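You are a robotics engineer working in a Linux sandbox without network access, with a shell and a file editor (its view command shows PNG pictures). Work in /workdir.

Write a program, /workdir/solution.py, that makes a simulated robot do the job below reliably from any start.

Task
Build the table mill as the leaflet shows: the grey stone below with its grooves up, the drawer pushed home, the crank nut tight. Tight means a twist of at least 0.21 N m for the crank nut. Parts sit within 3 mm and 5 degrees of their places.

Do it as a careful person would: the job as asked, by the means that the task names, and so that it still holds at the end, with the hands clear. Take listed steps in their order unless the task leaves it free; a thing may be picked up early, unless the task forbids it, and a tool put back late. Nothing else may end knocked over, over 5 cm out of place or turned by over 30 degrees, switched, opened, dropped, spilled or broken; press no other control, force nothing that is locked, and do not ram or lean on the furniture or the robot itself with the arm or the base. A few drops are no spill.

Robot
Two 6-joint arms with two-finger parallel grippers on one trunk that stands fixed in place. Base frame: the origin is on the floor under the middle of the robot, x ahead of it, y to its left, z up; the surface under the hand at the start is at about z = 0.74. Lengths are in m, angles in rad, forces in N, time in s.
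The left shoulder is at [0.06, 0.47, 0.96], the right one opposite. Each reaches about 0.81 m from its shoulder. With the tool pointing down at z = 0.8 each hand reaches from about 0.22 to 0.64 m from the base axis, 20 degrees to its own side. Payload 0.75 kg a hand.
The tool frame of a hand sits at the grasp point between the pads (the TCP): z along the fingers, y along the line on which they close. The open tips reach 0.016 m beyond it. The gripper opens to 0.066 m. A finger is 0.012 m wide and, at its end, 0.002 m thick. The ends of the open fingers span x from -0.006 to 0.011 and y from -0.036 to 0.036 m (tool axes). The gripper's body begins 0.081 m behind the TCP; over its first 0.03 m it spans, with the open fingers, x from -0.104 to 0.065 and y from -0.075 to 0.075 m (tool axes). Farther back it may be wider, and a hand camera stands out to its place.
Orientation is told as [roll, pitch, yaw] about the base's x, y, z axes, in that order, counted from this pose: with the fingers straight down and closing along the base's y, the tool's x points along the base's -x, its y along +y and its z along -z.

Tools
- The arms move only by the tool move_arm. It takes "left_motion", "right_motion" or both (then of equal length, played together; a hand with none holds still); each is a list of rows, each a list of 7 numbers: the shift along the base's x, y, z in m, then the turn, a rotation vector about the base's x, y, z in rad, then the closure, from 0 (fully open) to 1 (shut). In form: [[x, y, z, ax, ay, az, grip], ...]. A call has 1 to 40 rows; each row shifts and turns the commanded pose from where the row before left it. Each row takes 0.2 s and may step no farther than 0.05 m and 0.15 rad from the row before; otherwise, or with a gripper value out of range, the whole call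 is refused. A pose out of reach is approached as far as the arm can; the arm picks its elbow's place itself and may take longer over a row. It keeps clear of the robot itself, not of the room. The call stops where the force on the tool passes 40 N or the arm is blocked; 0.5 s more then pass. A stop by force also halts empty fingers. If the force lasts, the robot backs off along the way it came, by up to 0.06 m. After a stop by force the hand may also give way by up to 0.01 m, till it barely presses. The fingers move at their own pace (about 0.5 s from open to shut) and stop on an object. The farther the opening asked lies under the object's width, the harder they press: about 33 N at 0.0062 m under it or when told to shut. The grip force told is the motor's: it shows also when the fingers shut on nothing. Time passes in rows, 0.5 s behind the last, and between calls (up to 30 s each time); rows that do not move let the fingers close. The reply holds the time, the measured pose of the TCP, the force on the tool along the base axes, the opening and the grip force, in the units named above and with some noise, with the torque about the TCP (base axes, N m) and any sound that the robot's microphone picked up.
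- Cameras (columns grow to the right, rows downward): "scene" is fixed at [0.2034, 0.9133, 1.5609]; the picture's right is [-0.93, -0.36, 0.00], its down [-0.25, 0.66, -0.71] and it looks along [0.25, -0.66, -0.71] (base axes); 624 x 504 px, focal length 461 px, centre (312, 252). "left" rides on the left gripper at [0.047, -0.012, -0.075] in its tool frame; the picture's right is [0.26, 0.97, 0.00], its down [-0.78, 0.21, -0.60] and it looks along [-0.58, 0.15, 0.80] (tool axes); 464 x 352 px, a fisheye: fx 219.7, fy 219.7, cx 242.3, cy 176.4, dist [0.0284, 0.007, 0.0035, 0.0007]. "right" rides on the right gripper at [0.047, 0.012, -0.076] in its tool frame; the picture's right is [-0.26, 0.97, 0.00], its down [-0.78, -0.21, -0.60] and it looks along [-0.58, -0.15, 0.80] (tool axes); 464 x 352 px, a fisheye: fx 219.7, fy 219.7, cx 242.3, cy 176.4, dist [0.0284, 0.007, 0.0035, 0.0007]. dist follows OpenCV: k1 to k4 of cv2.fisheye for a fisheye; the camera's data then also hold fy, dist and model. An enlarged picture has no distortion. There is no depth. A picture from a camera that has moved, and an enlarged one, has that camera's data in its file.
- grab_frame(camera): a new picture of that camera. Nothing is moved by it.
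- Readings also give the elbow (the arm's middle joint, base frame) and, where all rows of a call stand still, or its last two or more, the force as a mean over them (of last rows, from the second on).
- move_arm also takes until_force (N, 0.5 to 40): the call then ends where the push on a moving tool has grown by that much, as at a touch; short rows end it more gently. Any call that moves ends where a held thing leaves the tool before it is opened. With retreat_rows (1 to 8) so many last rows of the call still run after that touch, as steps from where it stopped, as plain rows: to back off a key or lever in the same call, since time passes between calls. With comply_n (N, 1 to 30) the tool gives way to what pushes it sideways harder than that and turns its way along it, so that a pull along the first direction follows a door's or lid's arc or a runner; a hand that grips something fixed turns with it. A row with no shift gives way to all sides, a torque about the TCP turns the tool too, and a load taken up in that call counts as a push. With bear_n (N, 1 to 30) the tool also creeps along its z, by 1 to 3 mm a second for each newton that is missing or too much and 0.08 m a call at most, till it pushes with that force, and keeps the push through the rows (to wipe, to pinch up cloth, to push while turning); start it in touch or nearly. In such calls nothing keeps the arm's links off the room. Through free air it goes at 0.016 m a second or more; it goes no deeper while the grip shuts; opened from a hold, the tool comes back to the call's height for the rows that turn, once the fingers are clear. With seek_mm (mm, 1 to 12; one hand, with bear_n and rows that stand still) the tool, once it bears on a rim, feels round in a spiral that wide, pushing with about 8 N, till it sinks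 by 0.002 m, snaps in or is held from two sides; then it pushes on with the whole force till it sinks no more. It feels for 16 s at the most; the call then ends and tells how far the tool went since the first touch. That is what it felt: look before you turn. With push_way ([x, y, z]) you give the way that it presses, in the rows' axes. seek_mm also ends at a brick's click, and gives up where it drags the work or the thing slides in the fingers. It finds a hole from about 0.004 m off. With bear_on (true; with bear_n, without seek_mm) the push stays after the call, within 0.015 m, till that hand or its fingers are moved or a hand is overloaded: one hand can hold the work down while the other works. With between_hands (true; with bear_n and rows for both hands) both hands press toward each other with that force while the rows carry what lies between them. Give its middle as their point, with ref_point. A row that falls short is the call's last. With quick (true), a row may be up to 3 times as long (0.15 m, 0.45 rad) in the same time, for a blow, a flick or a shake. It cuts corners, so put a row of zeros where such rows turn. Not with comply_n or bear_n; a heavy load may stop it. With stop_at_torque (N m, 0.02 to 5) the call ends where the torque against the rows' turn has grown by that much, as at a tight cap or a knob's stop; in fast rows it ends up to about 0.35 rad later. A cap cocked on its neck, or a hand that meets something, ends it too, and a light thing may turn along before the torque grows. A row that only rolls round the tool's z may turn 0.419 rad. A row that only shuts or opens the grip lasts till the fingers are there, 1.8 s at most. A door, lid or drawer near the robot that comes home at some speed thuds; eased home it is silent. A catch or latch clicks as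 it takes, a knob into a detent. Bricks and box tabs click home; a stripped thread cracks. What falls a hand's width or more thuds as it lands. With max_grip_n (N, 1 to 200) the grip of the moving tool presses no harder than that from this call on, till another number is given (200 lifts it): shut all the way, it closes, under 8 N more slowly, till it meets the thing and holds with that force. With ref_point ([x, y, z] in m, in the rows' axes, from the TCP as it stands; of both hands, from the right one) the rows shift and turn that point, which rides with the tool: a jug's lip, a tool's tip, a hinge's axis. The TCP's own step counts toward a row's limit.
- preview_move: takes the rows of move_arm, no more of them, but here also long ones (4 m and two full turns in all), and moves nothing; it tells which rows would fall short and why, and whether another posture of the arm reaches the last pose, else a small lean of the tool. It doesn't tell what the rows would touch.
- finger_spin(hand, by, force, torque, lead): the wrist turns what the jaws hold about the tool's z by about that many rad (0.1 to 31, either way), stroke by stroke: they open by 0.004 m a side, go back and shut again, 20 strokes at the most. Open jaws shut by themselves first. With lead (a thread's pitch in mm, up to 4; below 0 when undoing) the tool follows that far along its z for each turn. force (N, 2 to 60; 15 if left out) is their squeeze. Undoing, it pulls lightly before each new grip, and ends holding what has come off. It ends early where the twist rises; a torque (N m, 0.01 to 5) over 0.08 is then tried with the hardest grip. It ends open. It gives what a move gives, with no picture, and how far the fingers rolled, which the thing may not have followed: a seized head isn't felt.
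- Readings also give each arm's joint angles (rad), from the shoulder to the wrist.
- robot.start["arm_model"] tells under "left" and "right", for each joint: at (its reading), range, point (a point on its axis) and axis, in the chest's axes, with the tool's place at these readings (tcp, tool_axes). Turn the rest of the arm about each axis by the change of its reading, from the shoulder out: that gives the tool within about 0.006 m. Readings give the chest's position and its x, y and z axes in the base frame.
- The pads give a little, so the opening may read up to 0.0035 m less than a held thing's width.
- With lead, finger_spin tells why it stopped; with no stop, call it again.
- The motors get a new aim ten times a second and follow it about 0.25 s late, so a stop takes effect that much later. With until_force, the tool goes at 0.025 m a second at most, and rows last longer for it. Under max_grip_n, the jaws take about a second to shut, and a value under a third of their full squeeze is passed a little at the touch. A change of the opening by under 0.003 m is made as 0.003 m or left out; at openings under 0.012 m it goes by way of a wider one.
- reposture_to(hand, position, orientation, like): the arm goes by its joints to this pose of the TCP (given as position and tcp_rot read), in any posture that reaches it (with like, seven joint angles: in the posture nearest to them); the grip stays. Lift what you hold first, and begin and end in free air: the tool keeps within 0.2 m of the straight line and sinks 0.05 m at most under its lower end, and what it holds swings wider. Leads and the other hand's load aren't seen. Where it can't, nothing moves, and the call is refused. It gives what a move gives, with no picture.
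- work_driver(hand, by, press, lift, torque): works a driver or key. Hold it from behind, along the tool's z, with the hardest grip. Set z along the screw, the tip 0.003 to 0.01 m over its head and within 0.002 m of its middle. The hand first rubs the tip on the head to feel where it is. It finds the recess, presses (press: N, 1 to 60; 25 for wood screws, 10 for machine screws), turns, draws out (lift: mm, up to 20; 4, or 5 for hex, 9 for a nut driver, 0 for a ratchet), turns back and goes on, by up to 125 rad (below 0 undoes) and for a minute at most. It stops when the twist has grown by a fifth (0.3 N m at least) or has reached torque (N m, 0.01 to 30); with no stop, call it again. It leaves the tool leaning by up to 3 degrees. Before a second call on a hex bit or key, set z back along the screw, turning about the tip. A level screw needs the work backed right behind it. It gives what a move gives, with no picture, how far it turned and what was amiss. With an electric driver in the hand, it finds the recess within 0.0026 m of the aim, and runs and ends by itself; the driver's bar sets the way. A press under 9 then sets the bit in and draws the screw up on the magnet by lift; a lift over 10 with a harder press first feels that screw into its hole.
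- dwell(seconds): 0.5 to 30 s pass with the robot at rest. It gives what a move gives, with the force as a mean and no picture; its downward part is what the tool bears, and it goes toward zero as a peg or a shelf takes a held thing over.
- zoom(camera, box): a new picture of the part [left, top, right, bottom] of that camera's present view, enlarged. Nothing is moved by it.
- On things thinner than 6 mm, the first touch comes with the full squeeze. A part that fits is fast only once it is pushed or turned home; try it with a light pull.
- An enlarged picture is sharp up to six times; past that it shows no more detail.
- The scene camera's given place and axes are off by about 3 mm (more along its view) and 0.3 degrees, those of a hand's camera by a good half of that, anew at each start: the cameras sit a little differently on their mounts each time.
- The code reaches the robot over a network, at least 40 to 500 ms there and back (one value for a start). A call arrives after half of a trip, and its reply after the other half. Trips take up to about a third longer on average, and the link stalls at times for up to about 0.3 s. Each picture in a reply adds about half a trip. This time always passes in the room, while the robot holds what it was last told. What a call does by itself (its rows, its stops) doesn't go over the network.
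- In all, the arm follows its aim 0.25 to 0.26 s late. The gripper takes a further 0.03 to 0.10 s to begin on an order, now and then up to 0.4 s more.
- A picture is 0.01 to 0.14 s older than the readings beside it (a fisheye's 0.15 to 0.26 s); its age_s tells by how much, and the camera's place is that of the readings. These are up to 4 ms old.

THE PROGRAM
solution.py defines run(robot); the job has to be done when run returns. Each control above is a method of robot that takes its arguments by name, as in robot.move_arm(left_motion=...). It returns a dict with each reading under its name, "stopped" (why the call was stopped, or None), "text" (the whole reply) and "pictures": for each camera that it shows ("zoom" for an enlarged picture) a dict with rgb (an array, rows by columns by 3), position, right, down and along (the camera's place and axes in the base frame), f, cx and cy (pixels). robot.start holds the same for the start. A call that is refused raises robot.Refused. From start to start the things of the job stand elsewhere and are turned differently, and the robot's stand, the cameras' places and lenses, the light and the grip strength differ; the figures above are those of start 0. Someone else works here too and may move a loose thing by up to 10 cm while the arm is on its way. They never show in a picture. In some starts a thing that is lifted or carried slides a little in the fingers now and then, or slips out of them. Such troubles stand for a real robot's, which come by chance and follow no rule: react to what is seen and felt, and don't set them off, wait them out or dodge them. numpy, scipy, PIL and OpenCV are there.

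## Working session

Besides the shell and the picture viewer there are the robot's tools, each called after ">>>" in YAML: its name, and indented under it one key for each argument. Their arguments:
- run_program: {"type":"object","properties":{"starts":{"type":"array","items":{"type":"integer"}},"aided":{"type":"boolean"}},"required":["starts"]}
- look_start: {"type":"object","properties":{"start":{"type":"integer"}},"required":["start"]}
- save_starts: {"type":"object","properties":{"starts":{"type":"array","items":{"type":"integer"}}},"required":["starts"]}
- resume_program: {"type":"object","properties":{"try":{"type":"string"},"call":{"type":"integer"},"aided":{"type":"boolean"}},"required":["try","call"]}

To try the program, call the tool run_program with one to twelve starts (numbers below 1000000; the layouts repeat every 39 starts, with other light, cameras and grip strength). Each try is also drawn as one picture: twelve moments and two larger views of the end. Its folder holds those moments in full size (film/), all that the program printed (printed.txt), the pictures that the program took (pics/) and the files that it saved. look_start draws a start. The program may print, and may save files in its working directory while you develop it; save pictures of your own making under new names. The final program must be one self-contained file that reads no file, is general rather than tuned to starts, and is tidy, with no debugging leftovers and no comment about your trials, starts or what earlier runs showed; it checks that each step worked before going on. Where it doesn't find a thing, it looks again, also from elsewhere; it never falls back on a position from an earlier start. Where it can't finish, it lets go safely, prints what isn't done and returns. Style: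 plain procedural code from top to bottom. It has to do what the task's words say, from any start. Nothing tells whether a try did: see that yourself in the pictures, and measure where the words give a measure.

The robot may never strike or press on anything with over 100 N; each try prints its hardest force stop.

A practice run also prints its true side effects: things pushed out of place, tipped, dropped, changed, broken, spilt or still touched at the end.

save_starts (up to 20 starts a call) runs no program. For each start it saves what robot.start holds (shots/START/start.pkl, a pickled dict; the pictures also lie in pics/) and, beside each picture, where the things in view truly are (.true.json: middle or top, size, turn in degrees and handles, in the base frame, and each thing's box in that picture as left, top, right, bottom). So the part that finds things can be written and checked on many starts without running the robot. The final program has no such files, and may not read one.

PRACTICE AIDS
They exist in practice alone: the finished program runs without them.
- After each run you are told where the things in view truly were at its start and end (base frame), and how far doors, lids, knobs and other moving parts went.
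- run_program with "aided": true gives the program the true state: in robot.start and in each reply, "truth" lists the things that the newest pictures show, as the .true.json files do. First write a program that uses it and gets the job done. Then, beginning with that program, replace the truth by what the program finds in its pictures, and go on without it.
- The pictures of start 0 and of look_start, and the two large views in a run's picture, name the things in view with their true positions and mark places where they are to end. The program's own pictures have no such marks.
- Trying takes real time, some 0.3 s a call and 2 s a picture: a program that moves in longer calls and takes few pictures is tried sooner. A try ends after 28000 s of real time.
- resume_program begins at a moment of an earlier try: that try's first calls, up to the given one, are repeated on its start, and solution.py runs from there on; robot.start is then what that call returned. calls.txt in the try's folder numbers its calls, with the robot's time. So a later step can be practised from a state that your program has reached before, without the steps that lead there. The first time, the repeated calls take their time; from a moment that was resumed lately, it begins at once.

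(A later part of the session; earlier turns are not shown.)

```bash
cd /workdir && ls && ls src dev tmp | head -120 && cat build.sh && wc -l src/*.py && diff -r src tmp/src_054 | head -200
```

```text
build.sh
dev
pics
runs
shots
solution.py
src
start0
tmp
dev:
ctx.sh
e1.py
e2.py
e3.py
e4.py
e5.py
e6.py
e7.py
e8.py
e9.py
env.py
env2.py
hooks.py
lib0.py
mock.py
models0.py
mont.py
par.json
photo.py
pics.py
r1.py
replay.py
sub.py
surv.py
tools.py
twist_probe.py

src:
10_geom.py
20_models.py
30_vision.py
40_arm.py
50_look.py
55_find.py
60_plan.py
70_act.py
75_finish.py
80_job.py

tmp:
a.png
around.py
b.png
b0.png
b1.png
b1.py
b2.py
base_new.txt
base_old.txt
c1.py
c2.py
c3.py
c31.py
cal22.pkl
cal5.pkl
cal7.pkl
carve.py
carve2.py
cg.py
cg2.py
cm.py
cy.py
cyc.py
d1.py
d19.py
d2.py
d3.py
d4.py
droop.py
e1.py
ed.py
f1.py
fr1.py
fr2.py
g.py
g2.py
h.py
h1.pkl
h1.py
h2.py
h3.py
h31.py
h31b.py
hits.pkl
insp.py
insp2.py
j.py
j.txt
j1.py
j2.py
j3.py
j4.py
k1.py
k2.py
k3.py
k4.py
knob.pkl
l206.txt
l209.txt
last.py
leaf.png
leafR.png
leaf_s.png
lz.py
m0.png
m1.png
m1.py
m2.png
m2.py
m3.py
mc.py
mc1.txt
mc2.txt
mc3.py
mem.txt
mont.py
mover.py
o1
o2
#!/bin/bash
# ./build.sh [extra files]  -> dev build;  ./build.sh final -> final build
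cd /workdir
if [ "$1" = final ]; then cat src/*.py > solution.py; else (echo "import os; os.environ['OMP_NUM_THREADS']=os.environ['OPENBLAS_NUM_THREADS']='1'"; cat src/*.py dev/hooks.py "$@") > solution.py; fi
python3 -c "import ast;ast.parse(open('/workdir/solution.py').read())"
   177 src/10_geom.py
   138 src/20_models.py
   212 src/30_vision.py
   279 src/40_arm.py
   181 src/50_look.py
   253 src/55_find.py
   471 src/60_plan.py
   262 src/70_act.py
   254 src/75_finish.py
   270 src/80_job.py
  2497 total
diff -r src/20_models.py tmp/src_054/20_models.py
97,98c97
<     + [((x, 0, 28), 0, 4, 5, 0.5) for x in (-23.2, 36.8)]
<     + [((7, y, 16), None, 32, 7, 3) for y in (-22, 22)] + [((7, 0, 7), 90, 52, 6, 3)],
---
>     + [((x, 0, 28), 0, 4, 5, 0.5) for x in (-23.2, 36.8)],
101c100
<     rynd=[((0, 0, 10), 90, 32, 4.5, 0), ((0, 0, 1), 90, 48, 5, 4)],
---
>     rynd=[((0, 0, 10), 90, 32, 4.5, 0)],
112,114c111,112
<     + [((24, 0, 5), 90, 13, 3, 1.0)] + [((53, 0, 30), a, 16, 8, 1 + 2 * np.sin(a * DEG)) for a in range(0, 180, 15)]
<     + [((x, y, 7), None, 13, 5, 4) for x, y in ((-28, -8), (-28, 8))] + [((25, 0, 4), None, 7.5, 4, 4)],
<     nut=[((0, 0, 13), 90, 26, 5, 0), ((0, 0, 12), 0, 30, 5, 2), ((0, 0, 10.5), 0, 30, 2, 3)])
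---
>     + [((24, 0, 5), 90, 13, 3, 1.0)] + [((53, 0, 30), a, 16, 8, 1 + 2 * np.sin(a * DEG)) for a in range(0, 180, 15)],
>     nut=[((0, 0, 13), 90, 26, 5, 0)])
diff -r src/55_find.py tmp/src_054/55_find.py
51,61d50
< def resting(name):
<     """A loose part's pose, raised if it was measured as sunk into the mat. A round one that lies on its side is
<     rolled so that the fingers can close on it level."""
<     T = PLACE[name]
<     if FOLD[kind(name)] == ROUND and abs(T[2, 2]) < 0.5:
<         T = T @ pose(R=rot_z(heading(T[2, :2])))
<     V = apply(T, MESH[kind(name)]['V'])
<     depths = np.where(norm(beyond_mat(V)) > 0, TABLE_TOP, MAT_TOP) - V[:, 2]
<     return shifted(T, depths[depths < 5 * MM].max(initial=0) * UP)
< 
< 
diff -r src/60_plan.py tmp/src_054/60_plan.py
106c106
<         y, across = (UP, np.array([1.0, 0, 0])) if heading_ is None else (rot_z(heading_ * DEG)[:, 0], -UP)
---
>         y = rot_z(heading_ * DEG)[:, 0]
109c109
<                 z = rot(y * angle) @ across
---
>                 z = rot(y * angle) @ -UP
diff -r src/80_job.py tmp/src_054/80_job.py
188d187
<             PLACE[name] = resting(name)
```

```bash
cd /workdir && cat src/10_geom.py src/20_models.py
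```

```text
from contextlib import suppress

import cv2
import numpy as np
from scipy.spatial import ConvexHull, cKDTree
from scipy.spatial.transform import Rotation

MM = 0.001
DEG = np.pi / 180
UP = np.array([0.0, 0.0, 1.0])


# ---------------------------------------------------------------- poses (4 x 4 matrices)

def rot(vector):
    return cv2.Rodrigues(np.asarray(vector, float))[0]


def rotvec(R):
    return Rotation.from_matrix(R).as_rotvec()


def rot_x(a):
    return rot([a, 0, 0])


def rot_y(a):
    return rot([0, a, 0])


def rot_z(a):
    return rot([0, 0, a])


def pose(p=(0, 0, 0), R=np.eye(3)):
    T = np.eye(4)
    T[:3, :3] = R
    T[:3, 3] = p
    return T


def inv(T):
    return pose(-T[:3, :3].T @ T[:3, 3], T[:3, :3].T)


def apply(T, points):
    return np.asarray(points) @ T[:3, :3].T + T[:3, 3]


def shifted(T, shift):
    T = T.copy()
    T[..., :3, 3] += shift
    return T


def twist(d, centre):
    """The motion that shifts by d[:3] and turns by d[3:] about centre."""
    R = rot(d[3:])
    return pose(centre + d[:3] - R @ centre, R)


def difference(A, B):
    """Shift and turn that take pose B to pose A."""
    return np.r_[A[:3, 3] - B[:3, 3], rotvec(A[:3, :3] @ B[:3, :3].T)]


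def norm(v):
    return np.linalg.norm(v, axis=-1)


def unit(v):
    return v / np.maximum(norm(v), 1e-12)[..., None]


def wrap(a, period=2 * np.pi):
    return (a + period / 2) % period - period / 2


def heading(v):
    return np.arctan2(v[1], v[0])


def lean(T):
    return np.arccos(np.clip(T[2, 2], -1, 1))


def turn_between(a, b):
    """The shortest turn that takes direction a to direction b."""
    axis = np.cross(a, b)
    return rot(unit(axis) * np.arctan2(norm(axis), a @ b))


# ---------------------------------------------------------------- solids (given in mm)

def skin(rings, paint, closed=False):
    """A solid from rings of points, each anticlockwise seen from above, listed from the bottom up."""
    rings = np.array(rings, float)
    m, n = rings.shape[:2]
    paints = [paint] * m if isinstance(paint, str) else paint
    i = np.arange(n)
    faces, colours = [], []
    for k in range(m if closed else m - 1):
        a, b = k * n + i, k * n + (i + 1) % n
        c, d = (k + 1) % m * n + (i + 1) % n, (k + 1) % m * n + i
        faces += [np.c_[a, b, c], np.c_[a, c, d]]
        colours += [paints[k]] * 2 * n
    points = rings.reshape(-1, 3)
    if not closed:
        points = np.r_[points, [rings[0].mean(0), rings[-1].mean(0)]]
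        top = (m - 1) * n
        faces += [np.c_[(i + 1) % n, i, i * 0 + m * n], np.c_[top + i, top + (i + 1) % n, i * 0 + m * n + 1]]
        colours += [paints[0]] * n + [paints[-1]] * n
    return points, np.concatenate(faces), colours


def lathe(profile, paint, n=24, at=(0, 0), hollow=False):
    """A turned solid from (radius, z) pairs; with few sides the radius is that of the flats."""
    a = (np.arange(n) + 0.5) * 2 * np.pi / n
    k = 1 / np.cos(np.pi / n) ** (1 if n <= 8 else 0.67)
    return skin([np.c_[at[0] + k * r * np.cos(a), at[1] + k * r * np.sin(a), a * 0 + z] for r, z in profile],
                paint, hollow)


def prism(outline, z0, z1, paint):
    return skin([[(x, y, z) for x, y in outline] for z in (z0, z1)], paint)


def rectangle(x0, x1, y0, y1, z, inset=0):
    return [(x0 + inset, y0 + inset, z), (x1 - inset, y0 + inset, z), (x1 - inset, y1 - inset, z),
            (x0 + inset, y1 - inset, z)]


def box(x0, x1, y0, y1, z0, z1, paint, bevel=0):
    rings = [rectangle(x0, x1, y0, y1, z0), rectangle(x0, x1, y0, y1, z1 - bevel)]
    return skin(rings + ([rectangle(x0, x1, y0, y1, z1, bevel)] if bevel else []), paint)


def hole(x, y, z, r):
    """A hole is drawn as a dark spot."""
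    return lathe([(r, z - 0.5), (r, z + 0.02)], 'dark', 16, (x, y))


def placed(solid, R=np.eye(3), shift=(0, 0, 0)):
    faces = solid[1] if np.linalg.det(R) > 0 else solid[1][:, ::-1]
    return solid[0] @ R.T + shift, faces, solid[2]


def mesh(*solids, grain=4):
    """Joins solids and lists their edges with the faces on both sides. grain: how finely it is felt over."""
    first = np.cumsum([0] + [len(s[0]) for s in solids])
    V = np.concatenate([s[0] for s in solids]) * MM
    F = np.concatenate([s[1] + k for s, k in zip(solids, first)])
    paint = np.concatenate([s[2] for s in solids])
    area = np.cross(V[F[:, 1]] - V[F[:, 0]], V[F[:, 2]] - V[F[:, 0]]) / 2
    N = unit(area)
    ends = np.sort(F[:, [0, 1, 1, 2, 2, 0]].reshape(-1, 2), axis=1)
    order = np.lexsort(ends.T)
    sides = (order // 3).reshape(-1, 2)
    bend = (N[sides[:, 0]] * N[sides[:, 1]]).sum(1)
    drawn = (bend < np.cos(24 * DEG)) | (paint[sides[:, 0]] != paint[sides[:, 1]])
    keep = drawn | (bend < 0.9999)
    centre = (V.min(0) + V.max(0)) / 2
    return dict(V=V, F=F, N=N, area=norm(area), paint=paint, E=ends[order[::2]][keep], sides=sides[keep],
                drawn=drawn[keep], centre=centre, half=V.max(0) - centre, radius=norm(V - centre).max(),
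                mass_centre=np.average(V[F].mean(1), 0, norm(area)), grain=grain * MM)


def dots(m, spacing):
    """Points spread evenly over a mesh."""
    if spacing not in m:
        rng = np.random.default_rng(0)
        faces = rng.choice(len(m['F']), int(4 * m['area'].sum() / spacing ** 2), p=m['area'] / m['area'].sum())
        inner = (m['V'][m['F'][faces]] * rng.dirichlet([1, 1, 1], len(faces))[..., None]).sum(1)
        rims = [np.linspace(a, b, int(norm(b - a) / spacing) + 2) for a, b in m['V'][m['E'][m['drawn']]]]
        points = np.concatenate(rims + [inner])
        m[spacing] = points[np.unique(np.round(points / spacing) @ [1, 1e3, 1e6], return_index=True)[1]]
    return m[spacing]


# ---------------------------------------------------------------- the kit

TABLE_TOP = 0.740
MAT_TOP = 0.752
QUARTERS = [rot_z(k * np.pi / 2) for k in range(4)]
HALF_TURN = QUARTERS[2]
LEG_HOLES = [(68, -68), (68, 68), (-68, 68), (-68, -68)]
STUD = (0, -140)


def nut_solid():
    a = np.arange(36) * np.pi / 18
    lobes = 13.9 + 1.15 * np.cos(6 * a)
    rings = [(8.8, 0), (8.8, 6.7), (lobes, 6.7), (lobes, 17.8), (4.6, 17.8), (4.6, 0)]
    return skin([np.c_[r * np.cos(a), r * np.sin(a), a * 0 + z] for r, z in rings], 'brass', True)


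def frame_solids():
    half = [box(-80, 80, 57, 79, 0, 12, 'maple'), box(26, 38, -57, 57, 0, 12, 'maple'),
            box(-26, 26, 26, 38, 0, 12, 'maple'), hole(68, 68, 12, 6), hole(-68, 68, 12, 6)]
    return half + [placed(s, HALF_TURN) for s in half]


KNOB = placed(lathe([(4.3, 25), (6, 31), (7, 37.5), (4.3, 38.8)], 'brass', 16), rot_y(-np.pi / 2), (0, 0, 17.8))
MESH = dict(
    base=mesh(box(-85, 85, -85, 85, 44, 60, 'oak'), box(-85, 85, -174.5, 85, 0, 8, 'oak'),
              box(-83, 83, 27.7, 83, 8, 44, 'oak'), box(-83, 83, -83, -27.7, 8, 44, 'oak'),
              box(-31.7, 31.7, -171.3, -85, 8, 60, 'oak'), box(-155, -85, -40, 40, 0, 8, 'oak'),
              box(-154, -85, 27.5, 37, 8, 15.3, 'walnut', 3), box(-154, -85, -37, -27.5, 8, 15.3, 'walnut', 3),
              *[hole(x, y, 60, 5.5) for x, y in LEG_HOLES],
              *[placed(box(64, 76, -18, 18, 60, 68, 'walnut', 3), R) for R in QUARTERS],
              lathe([(13.5, 60), (13.5, 65), (11.4, 68), (7, 68), (5.3, 66), (5.3, 60)], 'brass', hollow=True),
              lathe([(14, 60), (14, 66)], 'brass', at=STUD), lathe([(4, 66), (4, 97), (2.8, 98)], 'steel', 16, STUD)),
    mat=mesh(box(-245, 105, -515, 425, -12, 0, 'mat')),
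    rack=mesh(box(-17, 17, -92, 92, 0, 14, 'walnut')),
    block=mesh(box(-17, 17, -17, 17, 0, 24.6, 'oak')),
    drawer=mesh(skin([rectangle(-25.2, 38.8, -26, 26, z, inset) for z, inset in ((0, 0), (32, 0), (32, 4), (3, 4))],
                     'maple'), KNOB),
    knob=mesh(KNOB),
    bed=mesh(lathe([(50, 0), (50, 9), (50, 17.4), (50, 24), (14.2, 24), (14.2, 0)],
                   ['grey', 'iron'] + ['grey'] * 4, 40, hollow=True)),
    spindle=mesh(lathe([(3.5, 0), (5, 2), (5, 62), (3.5, 64)], 'steel', 16)),
    rynd=mesh(lathe([(24, 0), (24, 2), (16, 2), (16, 11), (13.5, 14), (5.5, 14), (5.5, 0)], 'iron', hollow=True)),
    runner=mesh(lathe([(50, 0), (50, 11.2), (50, 21.6), (50, 30), (16.5, 30), (16.5, 0)],
                      ['cream', 'iron'] + ['cream'] * 4, 40, hollow=True)),
    case=mesh(lathe([(63, 0), (63, 74), (26, 74), (26, 64), (56, 64), (56, 0)], 'maple', 8, hollow=True),
              *[lathe([(63.8, z), (63.8, z + 5.5), (62, z + 5.5), (62, z)], 'brass', 8, hollow=True)
                for z in (14.5, 52.5)]),
    damsel=mesh(lathe([(9.4, 0), (9.4, 12), (6.8, 16), (6.8, 28.4), (8.9, 30), (8.9, 53), (7, 55)], 'brass', 16)),
    leg=mesh(lathe([(3, 0), (5, 3), (5, 15), (8.9, 15), (8.9, 24), (8.3, 26), (8.3, 104), (8.9, 106),
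                    (8.9, 115), (5, 115), (5, 127), (3, 130)], 'walnut', 16)),
    frame=mesh(*frame_solids()),
    hopper=mesh(lathe([(22, 0), (25, 4), (25, 14), (32, 14), (32, 18), (29, 18), (48, 56), (48, 72), (44, 72),
                       (44, 56), (8, 7), (8, 0)], 'walnut', 4, hollow=True)),
    lid=mesh(box(-49, 49, -49, 49, 7.5, 11.6, 'maple'), box(-40, 40, -40, 40, 0, 7.5, 'maple'),
             lathe([(8.9, 11.6), (8.9, 28), (6, 31)], 'walnut', 16)),
    crank=mesh(lathe([(13, 0), (13, 14), (4.6, 14), (4.6, 0)], 'iron', hollow=True),
               box(10, 59, -6.6, 6.6, 0.5, 8, 'iron'),
               prism([(-10, 7.5), (-37.6, 18.4), (-43.6, 0), (-37.6, -18.4), (-10, -7.5)], 0.5, 13.7, 'iron'),
               lathe([(7.8, 8), (7.8, 43), (5.3, 46)], 'red', 16, (53, 0))),
    nut=mesh(nut_solid()))

# The leaflet's order. For each part: its seat on the base (mm), and the heights over the seat (mm) at which it is
# free of everything and at which its fit begins. The drawer's seat is on its runners, the nut's on top of its thread.
STEPS = dict(drawer=((-127, 0, 8), 8, 8), bed=((0, 0, 60), 8, 8), spindle=((0, 0, 44), 40, 24),
             rynd=((0, 0, 84), 24, 24), runner=((0, 0, 86), 22, 12), case=((0, 0, 60), 64, 8),
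             damsel=((0, 0, 98), 36, 10),
             **{f'leg{k + 1}': ((x, y, 45), 15, 15) for k, (x, y) in enumerate(LEG_HOLES)},
             frame=((0, 0, 160), 15, 15), hopper=((0, 0, 158), 17, 14), crank=((*STUD, 66), 32, 32),
             lid=((0, 0, 223), 8, 8), nut=((*STUD, 87.5), 10.5, 10.5))
DRAWER_HOME = (-58, 0, 8)
NUT_HOME = (*STUD, 80)

# What a part is slipped onto where that has some play: the things, and the height of their tips (mm).
BEARERS = dict(rynd=(['spindle'], 64), runner=(['rynd'], 14), damsel=(['spindle'], 64),
               frame=(['leg1', 'leg2', 'leg3', 'leg4'], 130))

# For each kind of part: how far out its fit reaches (mm), and how far askew it may go in and be let go (rad).
FITS = dict(drawer=(30, 0.04), bed=(14, 0.04), spindle=(5, 0.025), rynd=(6, 0.04), runner=(16, 0.04), case=(60, 0.04),
            damsel=(9, 0.025), leg=(9, 0.018), frame=(96, 0.016), hopper=(25, 0.04), crank=(5, 0.03), lid=(40, 0.04),
            nut=(5, 0.04))
SLIM = ('spindle', 'damsel', 'leg')
HEAVY = ('bed', 'runner', 'case')

# In how many turns about its upright axis a part looks the same; ROUND stands for any.
ROUND = 24
FOLD = dict(drawer=1, bed=ROUND, spindle=ROUND, rynd=ROUND, runner=ROUND, case=8, damsel=ROUND, leg=ROUND, frame=2,
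            hopper=4, lid=4, crank=1, nut=6)

# Where the fingers may pinch a part: the middle, the heading of the closing line in degrees (None: upright), the
# width, how far the tips reach past the middle, and a cost for the less firm holds.
PINCHES = dict(
    drawer=[((x, 0, 25), 90, 52, 6, 0.1) for x in (-14, 7, 28)]
    + [((x, y, 26), 90, 4, 6, 0.3) for x in (-5, 18) for y in (-24, 24)]
    + [((x, 0, 28), 0, 4, 5, 0.5) for x in (-23.2, 36.8)]
    + [((7, y, 16), None, 32, 7, 3) for y in (-22, 22)] + [((7, 0, 7), 90, 52, 6, 3)],
    bed=[((0, 32, 22), 90, 39, 11, 0)],
    spindle=[((0, 0, z), 90, 10, depth, cost) for z, depth, cost in ((54, 7, 0), (44, 7, 0.2), (50, 2, 1))],
    rynd=[((0, 0, 10), 90, 32, 4.5, 0), ((0, 0, 1), 90, 48, 5, 4)],
    runner=[((0, 33, 28), 90, 36, 9, 0)],
    case=[((0, 44.5, 71), 90, 38, 8.5, 0)],
    damsel=[((0, 0, z), 90, 18, depth, cost)
            for z, depth, cost in ((47, 7, 0), (38, 7, 0.3), (7, 7, 0.5), (46, 4, 0.6), (45, 2, 1.3), (6, 3, 1.3))],
    leg=[((0, 0, z), 90, 17, 9, 0) for z in (35, 50, 65, 80, 95)] + [((0, 0, z), 90, 17, 4, 0.8) for z in (55, 75)],
    frame=[((x, 68, 7), 90, 22, 5, abs(x) / 100) for x in (-52, 0, 52)]
    + [((32, y, 7), 0, 12, 5, abs(y) / 150) for y in (-44, 0, 44)] + [((0, 32, 7), 90, 12, 5, 0)],
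    hopper=[((x, 46, 65), 90, 4, 6, abs(x) / 50) for x in (-20, 0, 20)] + [((0, 0, 7), 90, 50, 6, 0.3)],
    lid=[((0, 0, 22), a, 18, 6, 0) for a in range(0, 90, 15)],
    crank=[((0, 0, 9), a, 26, 6, 0) for a in (60, 75, 90, 105, 120)] + [((-33, 0, 8), 90, 33, 5, 1.5)]
    + [((24, 0, 5), 90, 13, 3, 1.0)] + [((53, 0, 30), a, 16, 8, 1 + 2 * np.sin(a * DEG)) for a in range(0, 180, 15)]
    + [((x, y, 7), None, 13, 5, 4) for x, y in ((-28, -8), (-28, 8))] + [((25, 0, 4), None, 7.5, 4, 4)],
    nut=[((0, 0, 13), 90, 26, 5, 0), ((0, 0, 12), 0, 30, 5, 2), ((0, 0, 10.5), 0, 30, 2, 3)])


# ---------------------------------------------------------------- the robot's shape

def finger_meshes(side):
    """A finger's end, whose edges are known exactly, and the rest of it."""
    flip = np.diag([1, side, 1])
    joint = rectangle(-17.6, 16.8, 4.4, 21.8, -28)
    end = mesh(placed(skin([joint, rectangle(-1.6, 8.5, -0.1, 1, 16)], 'hand'), flip), grain=2)
    lengthwise = (end['V'][end['E']][:, :, 2] > -20 * MM).any(1)
    end.update({key: end[key][lengthwise] for key in ('E', 'sides', 'drawn')})
    rest = [rectangle(-22, 22, 6, 27, -85), rectangle(-28, 29, 6, 27, -56), rectangle(-24, 29, 5, 27, -43), joint]
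    return end, mesh(placed(skin(rest, 'hand'), flip), grain=6)


FINGER = {side: finger_meshes(side) for side in (1, -1)}
PALM = mesh(prism([(-24, -76), (20, -76), (28, 0), (20, 76), (-24, 76), (-38, 0)], -105, -74, 'hand'),
            box(-36, 28, -28, 28, -225, -105, 'hand'),
            placed(prism([(-117, -122), (-76, -145), (-36, -137), (-36, -110), (-104, -89)], -26, 26, 'hand'),
                   rot_x(np.pi / 2)), grain=10)
CAMERA_MOUNT = mesh(box(22, 65, -24, 24, -88, -70, 'hand'), grain=7)
UPPER_LINK = mesh(box(-25, 25, -26, 26, 0, 255, 'hand'), box(-25, 85, -57, 57, 255, 325, 'hand'), grain=20)
FORE_LINK = mesh(box(-30, 32, -57, 57, -20, 55, 'hand'), box(-28, 30, -34, 34, 55, 322, 'hand'), grain=20)
PEDESTAL = mesh(lathe([(105, -220), (105, -60), (60, -60), (60, 40)], 'hand', 8), grain=20)
```

```bash
cd /workdir && cat src/55_find.py src/80_job.py
```

```text
# ---------------------------------------------------------------- finding things

TILE = 0.135    # half the side of a square of the table that is searched in one picture


def grid(centre, span, spacing):
    steps = np.arange(-span, span + spacing / 2, spacing)
    x, y = np.meshgrid(centre[0] + steps, centre[1] + steps)
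    return np.c_[x.ravel(), y.ravel(), np.full(x.size, MAT_TOP)]


def beyond_mat(points):
    """The level way from the mat to each point."""
    m, T = MESH['mat'], PLACE['mat']
    local = apply(inv(T), points) - m['centre']
    return (local - np.clip(local, -m['half'], m['half'])) * [1, 1, 0] @ T[:3, :3].T


def rests(name):
    """The orientations in which a thing can lie on a level top, the upright one first."""
    m = MESH[kind(name)]
    planes = ConvexHull(m['V']).equations
    feet = m['mass_centre'] - planes[:, :3] * (planes @ np.r_[m['mass_centre'], 1])[:, None]
    steady = (feet @ planes[:, :3].T + planes[:, 3]).max(1) < 1e-6
    downs = [-UP]
    for down in planes[steady, :3]:
        if (twins(name)[:, :3, :3] @ down @ np.transpose(downs)).max() < np.cos(15 * DEG):
            downs.append(down)
    return [turn_between(unit(down + [1e-6, 0, 0]), -UP) for down in downs]


def laid(m, R, spots):
    """Poses of a thing that lies over the spots: on the mat, on the table, or tipped over the mat's edge."""
    V = (m['V'] - m['mass_centre']) @ R.T
    height = -V[:, 2].min()
    out = beyond_mat(spots)
    foot = norm(out)[:, None] + unit(out) @ V[V[:, 2] < 3 * MM - height].T
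    off = norm(out) > 0
    tipped = off & (foot.min(1) < 0)
    angle = tipped * np.arcsin((MAT_TOP - TABLE_TOP) / np.maximum(foot.max(1), 0.02))
    tip = Rotation.from_rotvec(np.cross(UP, unit(out)) * angle[:, None]).as_matrix()
    T = np.tile(np.eye(4), (len(spots), 1, 1))
    T[:, :3, :3] = tip @ R
    T[:, :3, 3] = spots - out + (tip @ (out + height * UP - R @ m['mass_centre'])[..., None])[..., 0]
    T[off & ~tipped, 2, 3] -= MAT_TOP - TABLE_TOP
    return T


def resting(name):
    """A loose part's pose, raised if it was measured as sunk into the mat. A round one that lies on its side is
    rolled so that the fingers can close on it level."""
    T = PLACE[name]
    if FOLD[kind(name)] == ROUND and abs(T[2, 2]) < 0.5:
        T = T @ pose(R=rot_z(heading(T[2, :2])))
    V = apply(T, MESH[kind(name)]['V'])
    depths = np.where(norm(beyond_mat(V)) > 0, TABLE_TOP, MAT_TOP) - V[:, 2]
    return shifted(T, depths[depths < 5 * MM].max(initial=0) * UP)


def mill_heights(spots, reach):
    """How high over the mat the mill is, at most, within that reach of each spot."""
    points = np.concatenate([apply(T, dots(m, 8 * MM)) for m, T in bodies_of(['base'] + RIG['mounted'])])
    near = cKDTree(points[:, :2]).query_ball_point(spots[:, :2], reach)
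    return np.array([points[i, 2].max(initial=MAT_TOP) for i in near]) - MAT_TOP


def votes(pic, bodies, poses, spacing):
    """How well the picture's edges agree with the bodies (in their own frame) at each of some alike poses."""
    T = poses[len(poses) // 2]
    points, along = outline(dict(pic, robot=[], valid=np.ones((1, 1))), [(m, T @ X) for m, X in bodies], [], 1, 70)
    normals = linearise(pic, points, along, T[:3, 3])[1]
    points = poses[:, :3, :3] @ apply(inv(T), points).T + poses[:, :3, 3:]
    width = 0.6 * spacing * pic['f'] / norm(T[:3, 3] - pic['T'][:3, 3])
    spread = 2 if width < 2.5 else 3 if width < 4 else 5
    return edge_votes(pic, project(pic, points.transpose(0, 2, 1)), normals, spread)


def guesses(name, pic, area, orientations):
    """The likeliest poses of a thing in a square of the table, given by its middle and half its side."""
    m = MESH[kind(name)]
    spacing = np.clip(m['radius'] / 8, 3 * MM, 7 * MM)
    spots = grid(*area, spacing)
    spots = spots[(norm(beyond_mat(spots)) < 0.12) & (norm(spots[:, :1] - 0.46) < 0.27)]
    found = []
    for R in orientations if len(spots) else []:
        fold = FOLD[kind(name)] if abs(R[2, 2]) > 0.99 else 1
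        turns = 1 if fold == ROUND else int(2 * np.pi / fold * m['radius'] / (1.4 * spacing)) + 1
        heights = mill_heights(spots, max(0.4 * np.ptp(m['V'] @ R[:2].T, axis=0).min(), 6 * MM))
        for yaw in np.arange(turns) * 2 * np.pi / fold / turns:
            poses = shifted(laid(m, rot_z(yaw) @ R, spots), heights[:, None] * UP)
            score = votes(pic, [(m, np.eye(4))], poses, spacing)
            for _ in range(4):
                best = score.argmax()
                found.append((score[best], poses[best]))
                score[norm(spots - spots[best]) < 0.5 * m['radius']] = -1
    return found


def lying_prior(name, T, shift=3 * MM):
    """How far a thing that lies near T may be from it."""
    m = MESH[kind(name)]
    V = apply(T, m['V'])
    uneven = norm(beyond_mat(V)).max() > 0.4 * m['radius'] or lean(T) > 0.2 and V[:, 2].min() > MAT_TOP + 5 * MM
    tilt, height = (0.12, 3 * MM) if uneven else (0.04, 1.5 * MM) if lean(T) > 0.2 else (0.01, 1 * MM)
    yaw = 0 if FOLD[kind(name)] == ROUND and lean(T) < 0.1 else shift / m['radius']
    return spread_of([shift, shift, height], [tilt, tilt, yaw])


def shows(pic, point):
    eye = pic['T'][:3, 3]
    sharp = norm(point - eye) < 0.0018 * pic['f']
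    return in_view(pic, point) and sharp and not hidden(eye, point[None], pic['robot'])[0]


def judged(name, T, pics):
    """A guess drawn onto the edges of pictures from up to four places: its merit, its pose and the thing's name."""
    m, used = MESH[kind(name)], []
    centre = apply(T, m['centre'])
    for pic in sorted(pics, key=lambda p: norm(p['T'][:3, 3] - centre) / p['f']):
        if len(used) < 4 and all(norm((pic['T'] - p['T'])[:3, 3]) > 0.05 for p in used) and shows(pic, centre):
            used.append(pic)
    fit = refine(used, [(m, T)], all_but(name), centre, lying_prior(name, T), np.zeros(6), (4, 2.5, 1.5, 1), 200)
    merit = fit['score'] * fit['count'] / (fit['count'] + 20) - 0.1 * (len(used) < 2)
    return merit, facing(name, fit['motion'] @ T, used), name


def finds(name, pics, orientations):
    """The best fits of a thing anywhere in the pictures' areas. Far from where it was lost they count for less."""
    found = [g for pic in pics for area in pic['areas'] for g in guesses(name, pic, area, orientations)]
    m, kept = MESH[kind(name)], []
    for _, T in sorted(found, key=lambda g: -g[0]):
        alike = sum(norm(apply(T, m['centre']) - apply(K, m['centre'])) < 0.6 * m['radius'] for K in kept)
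        if len(kept) < 12 and alike < 3 and not clashes(name, T):
            kept.append(T)
    if name not in RIG['lost']:
        return [judged(name, T, pics) for T in kept]
    lost = RIG['lost'][name]
    return [(merit - 0.2 * np.clip(norm((T - lost)[:2, 3]) - 0.12, 0, 0.35), T, name)
            for merit, T, _ in (judged(name, guess, pics) for guess in kept + [lost])]


def clashes(name, T):
    """Whether the thing, at T, would stand where something else is known to be."""
    m = MESH[kind(name)]
    points = apply(T, dots(m, 5 * MM))
    for other, X in all_but(name, 'mat'):
        if norm(apply(X, other['centre']) - apply(T, m['centre'])) < other['radius'] + m['radius']:
            local = apply(inv(X), points)
            inside = local[(np.abs(local - other['centre']) < other['half'] - 4 * MM).all(1)]
            if len(inside) and np.sum(tree(other).query(inside)[0] < 9 * MM) > 0.3 * len(points):
                return True
    return False


def accept(found, least=0.4):
    """Takes the best fits that don't get in each other's way."""
    for score, T, name in sorted(found, key=lambda f: -f[0]):
        if score > least and name not in PLACE and not clashes(name, T):
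            PLACE[name] = T


def unexplained(pic):
    """The picture without the edges of the things whose places are known."""
    known = np.zeros_like(pic['valid'])
    known[nearest_pixels(pic, project(pic, outline(pic, all_but(), [], 1.5, 8000)[0]))] = 1
    return dict(pic, gain=pic['gain'] * (1 - cv2.dilate(known, np.ones((3, 3)))), maps={})


def missing():
    return [name for name in STEPS if name not in PLACE]


def find_in(pics, fallen=False):
    """Looks for the missing parts in the pictures; for fallen ones too, which have to fit clearly better than they
    do upright. Returns the doubtful finds too."""
    fresh = [unexplained(pic) for pic in pics if missing()]
    found = [f for name in missing() for f in finds(name, fresh, rests(name)[:1])]
    accept(found)
    for name in missing() if fallen else []:
        upright = max((f[0] for f in found if f[2] == name and lean(f[1]) < 0.5), default=0)
        found += [f for f in finds(name, fresh, rests(name)[1:]) if f[0] > upright + 0.08]
    accept(found)
    return found


def locate(pic, bodies, centre, yaws):
    """The best level pose near centre for the bodies, of which the first is the base, and its score."""
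    spots = grid(centre, 0.3, 8 * MM)
    fits = []
    for yaw in yaws:
        poses = shifted(np.tile(pose(R=rot_z(yaw)), (len(spots), 1, 1)), spots)
        score = votes(pic, bodies, poses, 10 * MM) + votes(pic, bodies[:1], poses, 10 * MM)
        for T in poses[np.argsort(-score)[:2]]:
            fit = refine([pic], [(m, T @ X) for m, X in bodies], [], T[:3, 3],
                         spread_of([0.01, 0.01, 0.002], [0.004, 0.004, 0.02]), np.zeros(6), (4, 2, 1))
            fits.append((fit['score'], fit['motion'] @ T))
    return max(fits, key=lambda f: f[0])


def levelled(T):
    return pose([*T[:2, 3], MAT_TOP], rot_z(heading(T[:3, 0])))


def find_kit():
    """Finds the base with its mat and stands, and sets the scene camera right by them."""
    kit = dict(base=np.eye(4), mat=np.eye(4), rack=pose([-0.175, -0.395, 0]), block=pose([-0.175, 0.365, 0]))
    score, T = locate(snap('scene'), [(MESH[name], X) for name, X in kit.items()], [0.55, 0.05],
                      np.arange(-9, 10, 1.5) * DEG)
    if score < 0.25:
        raise Setback('the base is not to be seen')
    PLACE.update({name: levelled(T) @ X for name, X in kit.items()})
    RIG['scene']['T'] = levelled(T) @ inv(T) @ RIG['scene']['T']


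def find_base():
    """Finds the base again, however far it has slid."""
    if not check_base():
        names = ['base'] + RIG['mounted']
        score, T = locate(snap('scene'), [(m, inv(PLACE['base']) @ X) for m, X in bodies_of(names)],
                          PLACE['base'][:3, 3], np.arange(-60, 61, 3) * DEG)
        if score > 0.4:
            motion = levelled(T) @ inv(PLACE['base'])
            PLACE.update({name: motion @ PLACE[name] for name in names})
            check_base()


def tile_centres():
    """The middles of squares that cover the mat and the table round it."""
    return [apply(PLACE['mat'], [x, y, 0]) for x in (-0.165, 0.105) for y in (-0.445, -0.175, 0.095, 0.365)]


def scene_tiles():
    pics = [(snap('scene', centre + 0.02 * UP, TILE + 0.075), centre) for centre in tile_centres()]
    if RIG['mounted']:
        pics.append((snap('scene', PLACE['base'][:3, 3] + 0.11 * UP, TILE + 0.09), PLACE['base'][:3, 3]))
    return [dict(pic, areas=[(centre, TILE)]) for pic, centre in pics if pic]


def with_areas(pic):
    """A hand's picture, with the squares of the table of which it shows a part."""
    centres = np.concatenate([grid(centre, TILE / 2, TILE) for centre in tile_centres()])
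    return dict(pic, areas=[(centre, TILE / 2) for centre in centres
                            if any(shows(pic, spot) for spot in grid(centre, TILE / 3, TILE / 3))])


def calibrate_scene(pics):
    fit = refine(pics, bodies_of(FIXTURES), all_but(*FIXTURES), PLACE['base'][:3, 3], spread_of(0.003, 0.005),
                 np.zeros(6), (3, 2, 1, 1))
    RIG['scene']['T'] = inv(fit['motion']) @ RIG['scene']['T']
    for pic in pics:
        pic['T'] = RIG['scene']['T']


# ---------------------------------------------------------------- keeping track

LOOKS = [((0.34, 0.42, 0.96), 0, 0.1, 0), ((0.46, 0.44, 0.96), 0, 0.25, -1.3), ((0.50, 0.24, 0.97), -0.45, 0.45, 0),
         ((0.40, 0.12, 0.98), -1.3, 0.35, 0), ((0.33, 0.20, 0.98), -0.7, 0.0, 1.3)]


def look_round(hand):
    """Takes the hand over its half of the mat, and learns the errors of its camera and arm. Returns the pictures."""
    side, arm, pics = 1 if hand == 'left' else -1, ARM[hand], []
    for k, (p, az, tilt, roll) in enumerate(LOOKS):
        arm['grip'] = 0.0 if k % 2 == 0 else 0.5
        R = rot_z(side * az) @ rot_y(-tilt) @ TOOL_DOWN @ rot_z(side * roll)
        travel(hand, pose(np.multiply(p, [1, side, 1]), R))
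        pics.append((snap(hand), arm['width'], arm['q']))
    calibrate_mount(hand, [(pic, width) for pic, width, _ in pics])
    for pic, width, q in pics:
        arm['width'] = width
        take_reading(hand, chain(hand, q)[0])
        pic.update(T=lens_of(hand)['T'], robot=robot_in_view(hand))
        pic['sure'] = calibrate(pic)
    go_home(hand)
    return [with_areas(pic) for pic, _, _ in pics if pic['sure']]


def review(names, pics):
    """Measures the parts anew, and forgets the places of those that the pictures don't bear out."""
    for name in names:
        near = [pic for pic in pics if shows(pic, middle(name))]
        if near and not measure(name, near, lying_prior(name, PLACE[name]), enough=0):
            forget(name)


def look_down(centre):
    """Pictures of that square of the table from the nearer free hand, past its shut and its open fingers."""
    hand = min(ARM, key=lambda h: norm(ARM[h]['shoulder'] - centre) + bool(ARM[h]['held']))
    T = plan_lookout(hand, grid(centre, 0.7 * TILE, 0.03), arm_bodies(OTHER[hand]), np.zeros(3), 0.9)
    vias = None if T is None or ARM[hand]['held'] else plan_way(hand, joints_for(hand, T))
    if vias is None:
        return []
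    pass_through(hand, vias)
    pics = []
    for opening in (0.013, FULL_OPENING):
        set_opening(hand, opening)
        pics.append(snap(hand))
        calibrate(pics[-1])
    return [with_areas(pic) for pic in pics]


def search(pics):
    """Looks for the missing parts in the pictures, then square by square, also from nearby and for fallen ones."""
    doubtful = find_in(pics)
    last_seen = [RIG['lost'].get(name, PLACE['base'])[:3, 3] for name in missing()]
    for centre in sorted(tile_centres(), key=lambda c: min((norm(c - p) for p in last_seen), default=0)):
        if missing():
            pics = pics + look_down(centre)
            here = [dict(pic, areas=[area for area in pic['areas'] if norm(area[0] - centre) < TILE]) for pic in pics]
            here = [pic for pic in here if pic['areas']]
            doubtful += find_in(here, fallen=True)
    accept(doubtful, 0.28)


def survey():
    """Finds the base and all parts, and gets to know the cameras and arms."""
    for hand, arm in ARM.items():
        choose_home(hand)
        follow(hand, np.linspace(arm['q'], joints_for(hand, arm['home']), 24)[1:])
    PLACE.clear()
    find_kit()
    tiles = scene_tiles()
    calibrate_scene(tiles)
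    PLACE.update({f'leg{k + 1}': T for k, T in enumerate(leg_stands()[:4])}, spindle=PLACE['block'])
    found = find_in(tiles)
    pics = tiles + look_round('left') + look_round('right')
    found = [judged(name, T, pics) for merit, T, name in found if merit > 0.15]
    for _, _, name in found:
        PLACE.pop(name, None)
    accept(found)
    review(loose(), pics)
    search(pics)


def astray():
    """The mounted parts that the scene camera ought to see in their places, and doesn't. The crank can only turn."""
    pic = snap('scene', apply(PLACE['base'], [-0.02, -0.03, 0.1]), 0.19)
    fits = {name: align([pic], bodies_of([name]), all_but(name), middle(name), spread_of(1 * MM, 0.01), 0)
            for name in RIG['mounted'] if name != 'crank'}
    return [name for name, fit in fits.items()
            if fit['count'] >= 60 and fit['score'] < 0.25 and share_seen('scene', name) > 0.2]


def inspect():
    """Strikes off the mounted parts that are not to be seen in their places even with both arms out of the way."""
    if astray():
        for hand in ARM:
            go_home(hand)
        find_base()
        for name in astray():
            RIG['mounted'].remove(name)
            forget(name)


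def take_stock():
    """Gets the hands clear, and finds out anew what they hold and where everything is."""
    for hand, arm in ARM.items():
        if arm['held'] and arm['width'] < SHUT:
            forget(arm['held'])
            arm['held'] = None
        for _ in range(4):
            if gap(load_bodies(hand, arm['q']), fixed_bodies(arm['held']), 0.02, True) < 0.015:
                lift(hand, 0.025)
        if not arm['held']:
            go_home(hand)
    find_base()
    inspect()
    for hand, arm in ARM.items():
        if arm['held']:
            try:
                check_hold(hand, ['scene'])
            except Setback:
                put_away(hand)
                go_home(hand)
    tiles = scene_tiles()
    review([name for name in loose() if share_seen('scene', name) > 0.5], tiles)
    search(tiles)


def all_in_place():
    """Whether the loose parts that the scene camera sees still lie where they did."""
    pics = [snap('scene', apply(PLACE['mat'], [-0.05, y, 0]), 0.27) for y in (-0.27, 0.27)]
    for name in loose():
        near = [pic for pic in pics if pic and shows(pic, middle(name))]
        if near and share_seen('scene', name) > 0.7:
            prior = lying_prior(name, PLACE[name])
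            if (fitted(name, PLACE[name], near, prior, middle(name), 0)[0] < 0.45
                    and not measure(name, views(name, None, ['scene']), prior)):
                return False
    return True


# ---------------------------------------------------------------- the job

def sits(name, seat, share=0.75):
    """Whether the part is at that seat, to this share of the 3 mm and 5 degrees that the task allows."""
    centre = MESH[kind(name)]['centre']
    off = difference(PLACE[name] @ pose(centre), seat @ pose(centre))
    fold = FOLD[kind(name)]
    yaw = 0 if fold == ROUND else wrap(heading((inv(seat) @ PLACE[name])[:3, 0]), 2 * np.pi / fold)
    yaw *= 1.4 if name == 'crank' else 1    # some play is kept for the work on the nut
    return norm(off[:3] * [1, 1, 0.7]) < share * 3 * MM and np.hypot(yaw, lean(PLACE[name])) < share * 5 * DEG


def is_set(name, share=0.75):
    """Whether the part has been set in its place: the drawer anywhere on its runners, the nut on its stud."""
    if name not in PLACE or holder(name):
        return False
    off = (inv(seat_of(name)) @ PLACE[name])[:3, 3]
    if name == 'nut':
        return norm(off[:2]) < 2.5 * MM and off[2] < 3.5 * MM and lean(PLACE['nut']) < 0.1
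    if name == 'drawer':
        return -0.01 < off[0] < 0.08 and sits(name, seat_of(name) @ pose([off[0], 0, 0]), 1.2)
    return sits(name, seat_of(name), share)


def bearer_offset(name, seat):
    """How far aside of the seat the tips stand over which the part has to go."""
    if name not in BEARERS:
        return 0
    things, height = BEARERS[name]
    return (np.mean([apply(PLACE[thing], height * MM * UP) for thing in things], 0) - seat[:3, 3]) * [1, 1, 0]


def mount(name):
    """Gets the part onto its seat, by way of the other hand or of a stop on the mat if need be."""
    clear, entry = np.array(STEPS[name][1:]) * MM
    if not all_in_place():
        take_stock()
    tries = 0
    for move in range(12):
        if name not in PLACE:
            raise Setback(f'the {kind(name)} is not to be found')
        seat, hand = seat_of(name), holder(name)
        seats, rise = seat @ twins(name), clear + 0.02
        if hand is None:
            if is_set(name, 0.7 + 0.1 * tries + 0.1 * RIG['whim']):
                return
            PLACE[name] = resting(name)
            taking = plan_fetching(name, seats, rise)[1]
            if taking is None:
                del PLACE[name]
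                raise Setback(f'no hand can get at the {kind(name)}')
            take(name, taking, max(0.045, rise * (norm((PLACE[name] - seat)[:2, 3]) < 0.02)))
            continue
        cost, plan = plan_setting(hand, name, seats, rise)
        other, passing = plan_passing(hand, name, finishing(name, seats, rise)) if cost > 12 else (np.inf, None)
        other += 1 + move
        if other < cost and 'taking' in passing:
            hand_over(hand, passing)
        elif other < cost:
            set_down(hand, passing, *[dict(leg=15, spindle=25).get(kind(name), 5) * MM] * 2)
        elif plan:
            set_down(hand, plan, clear, entry, bearer_offset(name, seat))
            tries += not holder(name)
            check_base()
        else:
            put_away(hand)
            raise Setback(f'the {kind(name)} had to be laid down again')
    raise Setback(f'the {kind(name)} does not come to sit right')


def fit_drawer():
    if not is_set('drawer'):
        mount('drawer')
    for tries in range(6):
        plan = plan_push()
        push_drawer(*plan) if plan else clear_runners()
        if sits('drawer', on_base(DRAWER_HOME), 0.7 + 0.04 * tries):
            return
    raise Setback('the drawer does not go home')


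def undone():
    return [name for name in STEPS if name not in RIG['mounted']] + ([] if RIG['tight'] else ['tightening'])


def next_step():
    """Does the first of the leaflet's steps that is still to be done, and looks the mill over."""
    name = undone()[0]
    for hand, arm in ARM.items():
        if arm['held'] not in (None, name):
            put_away(hand)
    if name == 'tightening':
        RIG['tight'] = tighten()
        if not RIG['tight']:
            turn_crank()
        for hand in ARM:
            go_home(hand)
    else:
        fit_drawer() if name == 'drawer' else mount(name)
        RIG['mounted'].append(name)
    inspect()


def persist(step):
    """Tries a step until it works, taking stock after each setback. Returns whether it did."""
    for attempt in range(9):
        RIG['whim'] = 0.5 * attempt
        try:
            if attempt and step is not survey:
                take_stock()
            if undone():
                step()
            return True
        except (Setback, RIG['robot'].Refused) as setback:
            print(f'Trying anew: {setback}.')
    return False


def run(robot):
    connect(robot)
    for step in [survey] + [next_step] * (len(STEPS) + 8):
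        if not undone() or not persist(step):
            break
    for hand, arm in ARM.items():
        with suppress(Setback, robot.Refused):
            if arm['held']:
                put_away(hand)
            go_home(hand)
    print('Not done: ' + ', '.join(undone()) + '.' if undone() else 'The mill is built and its nut is tight.')
```

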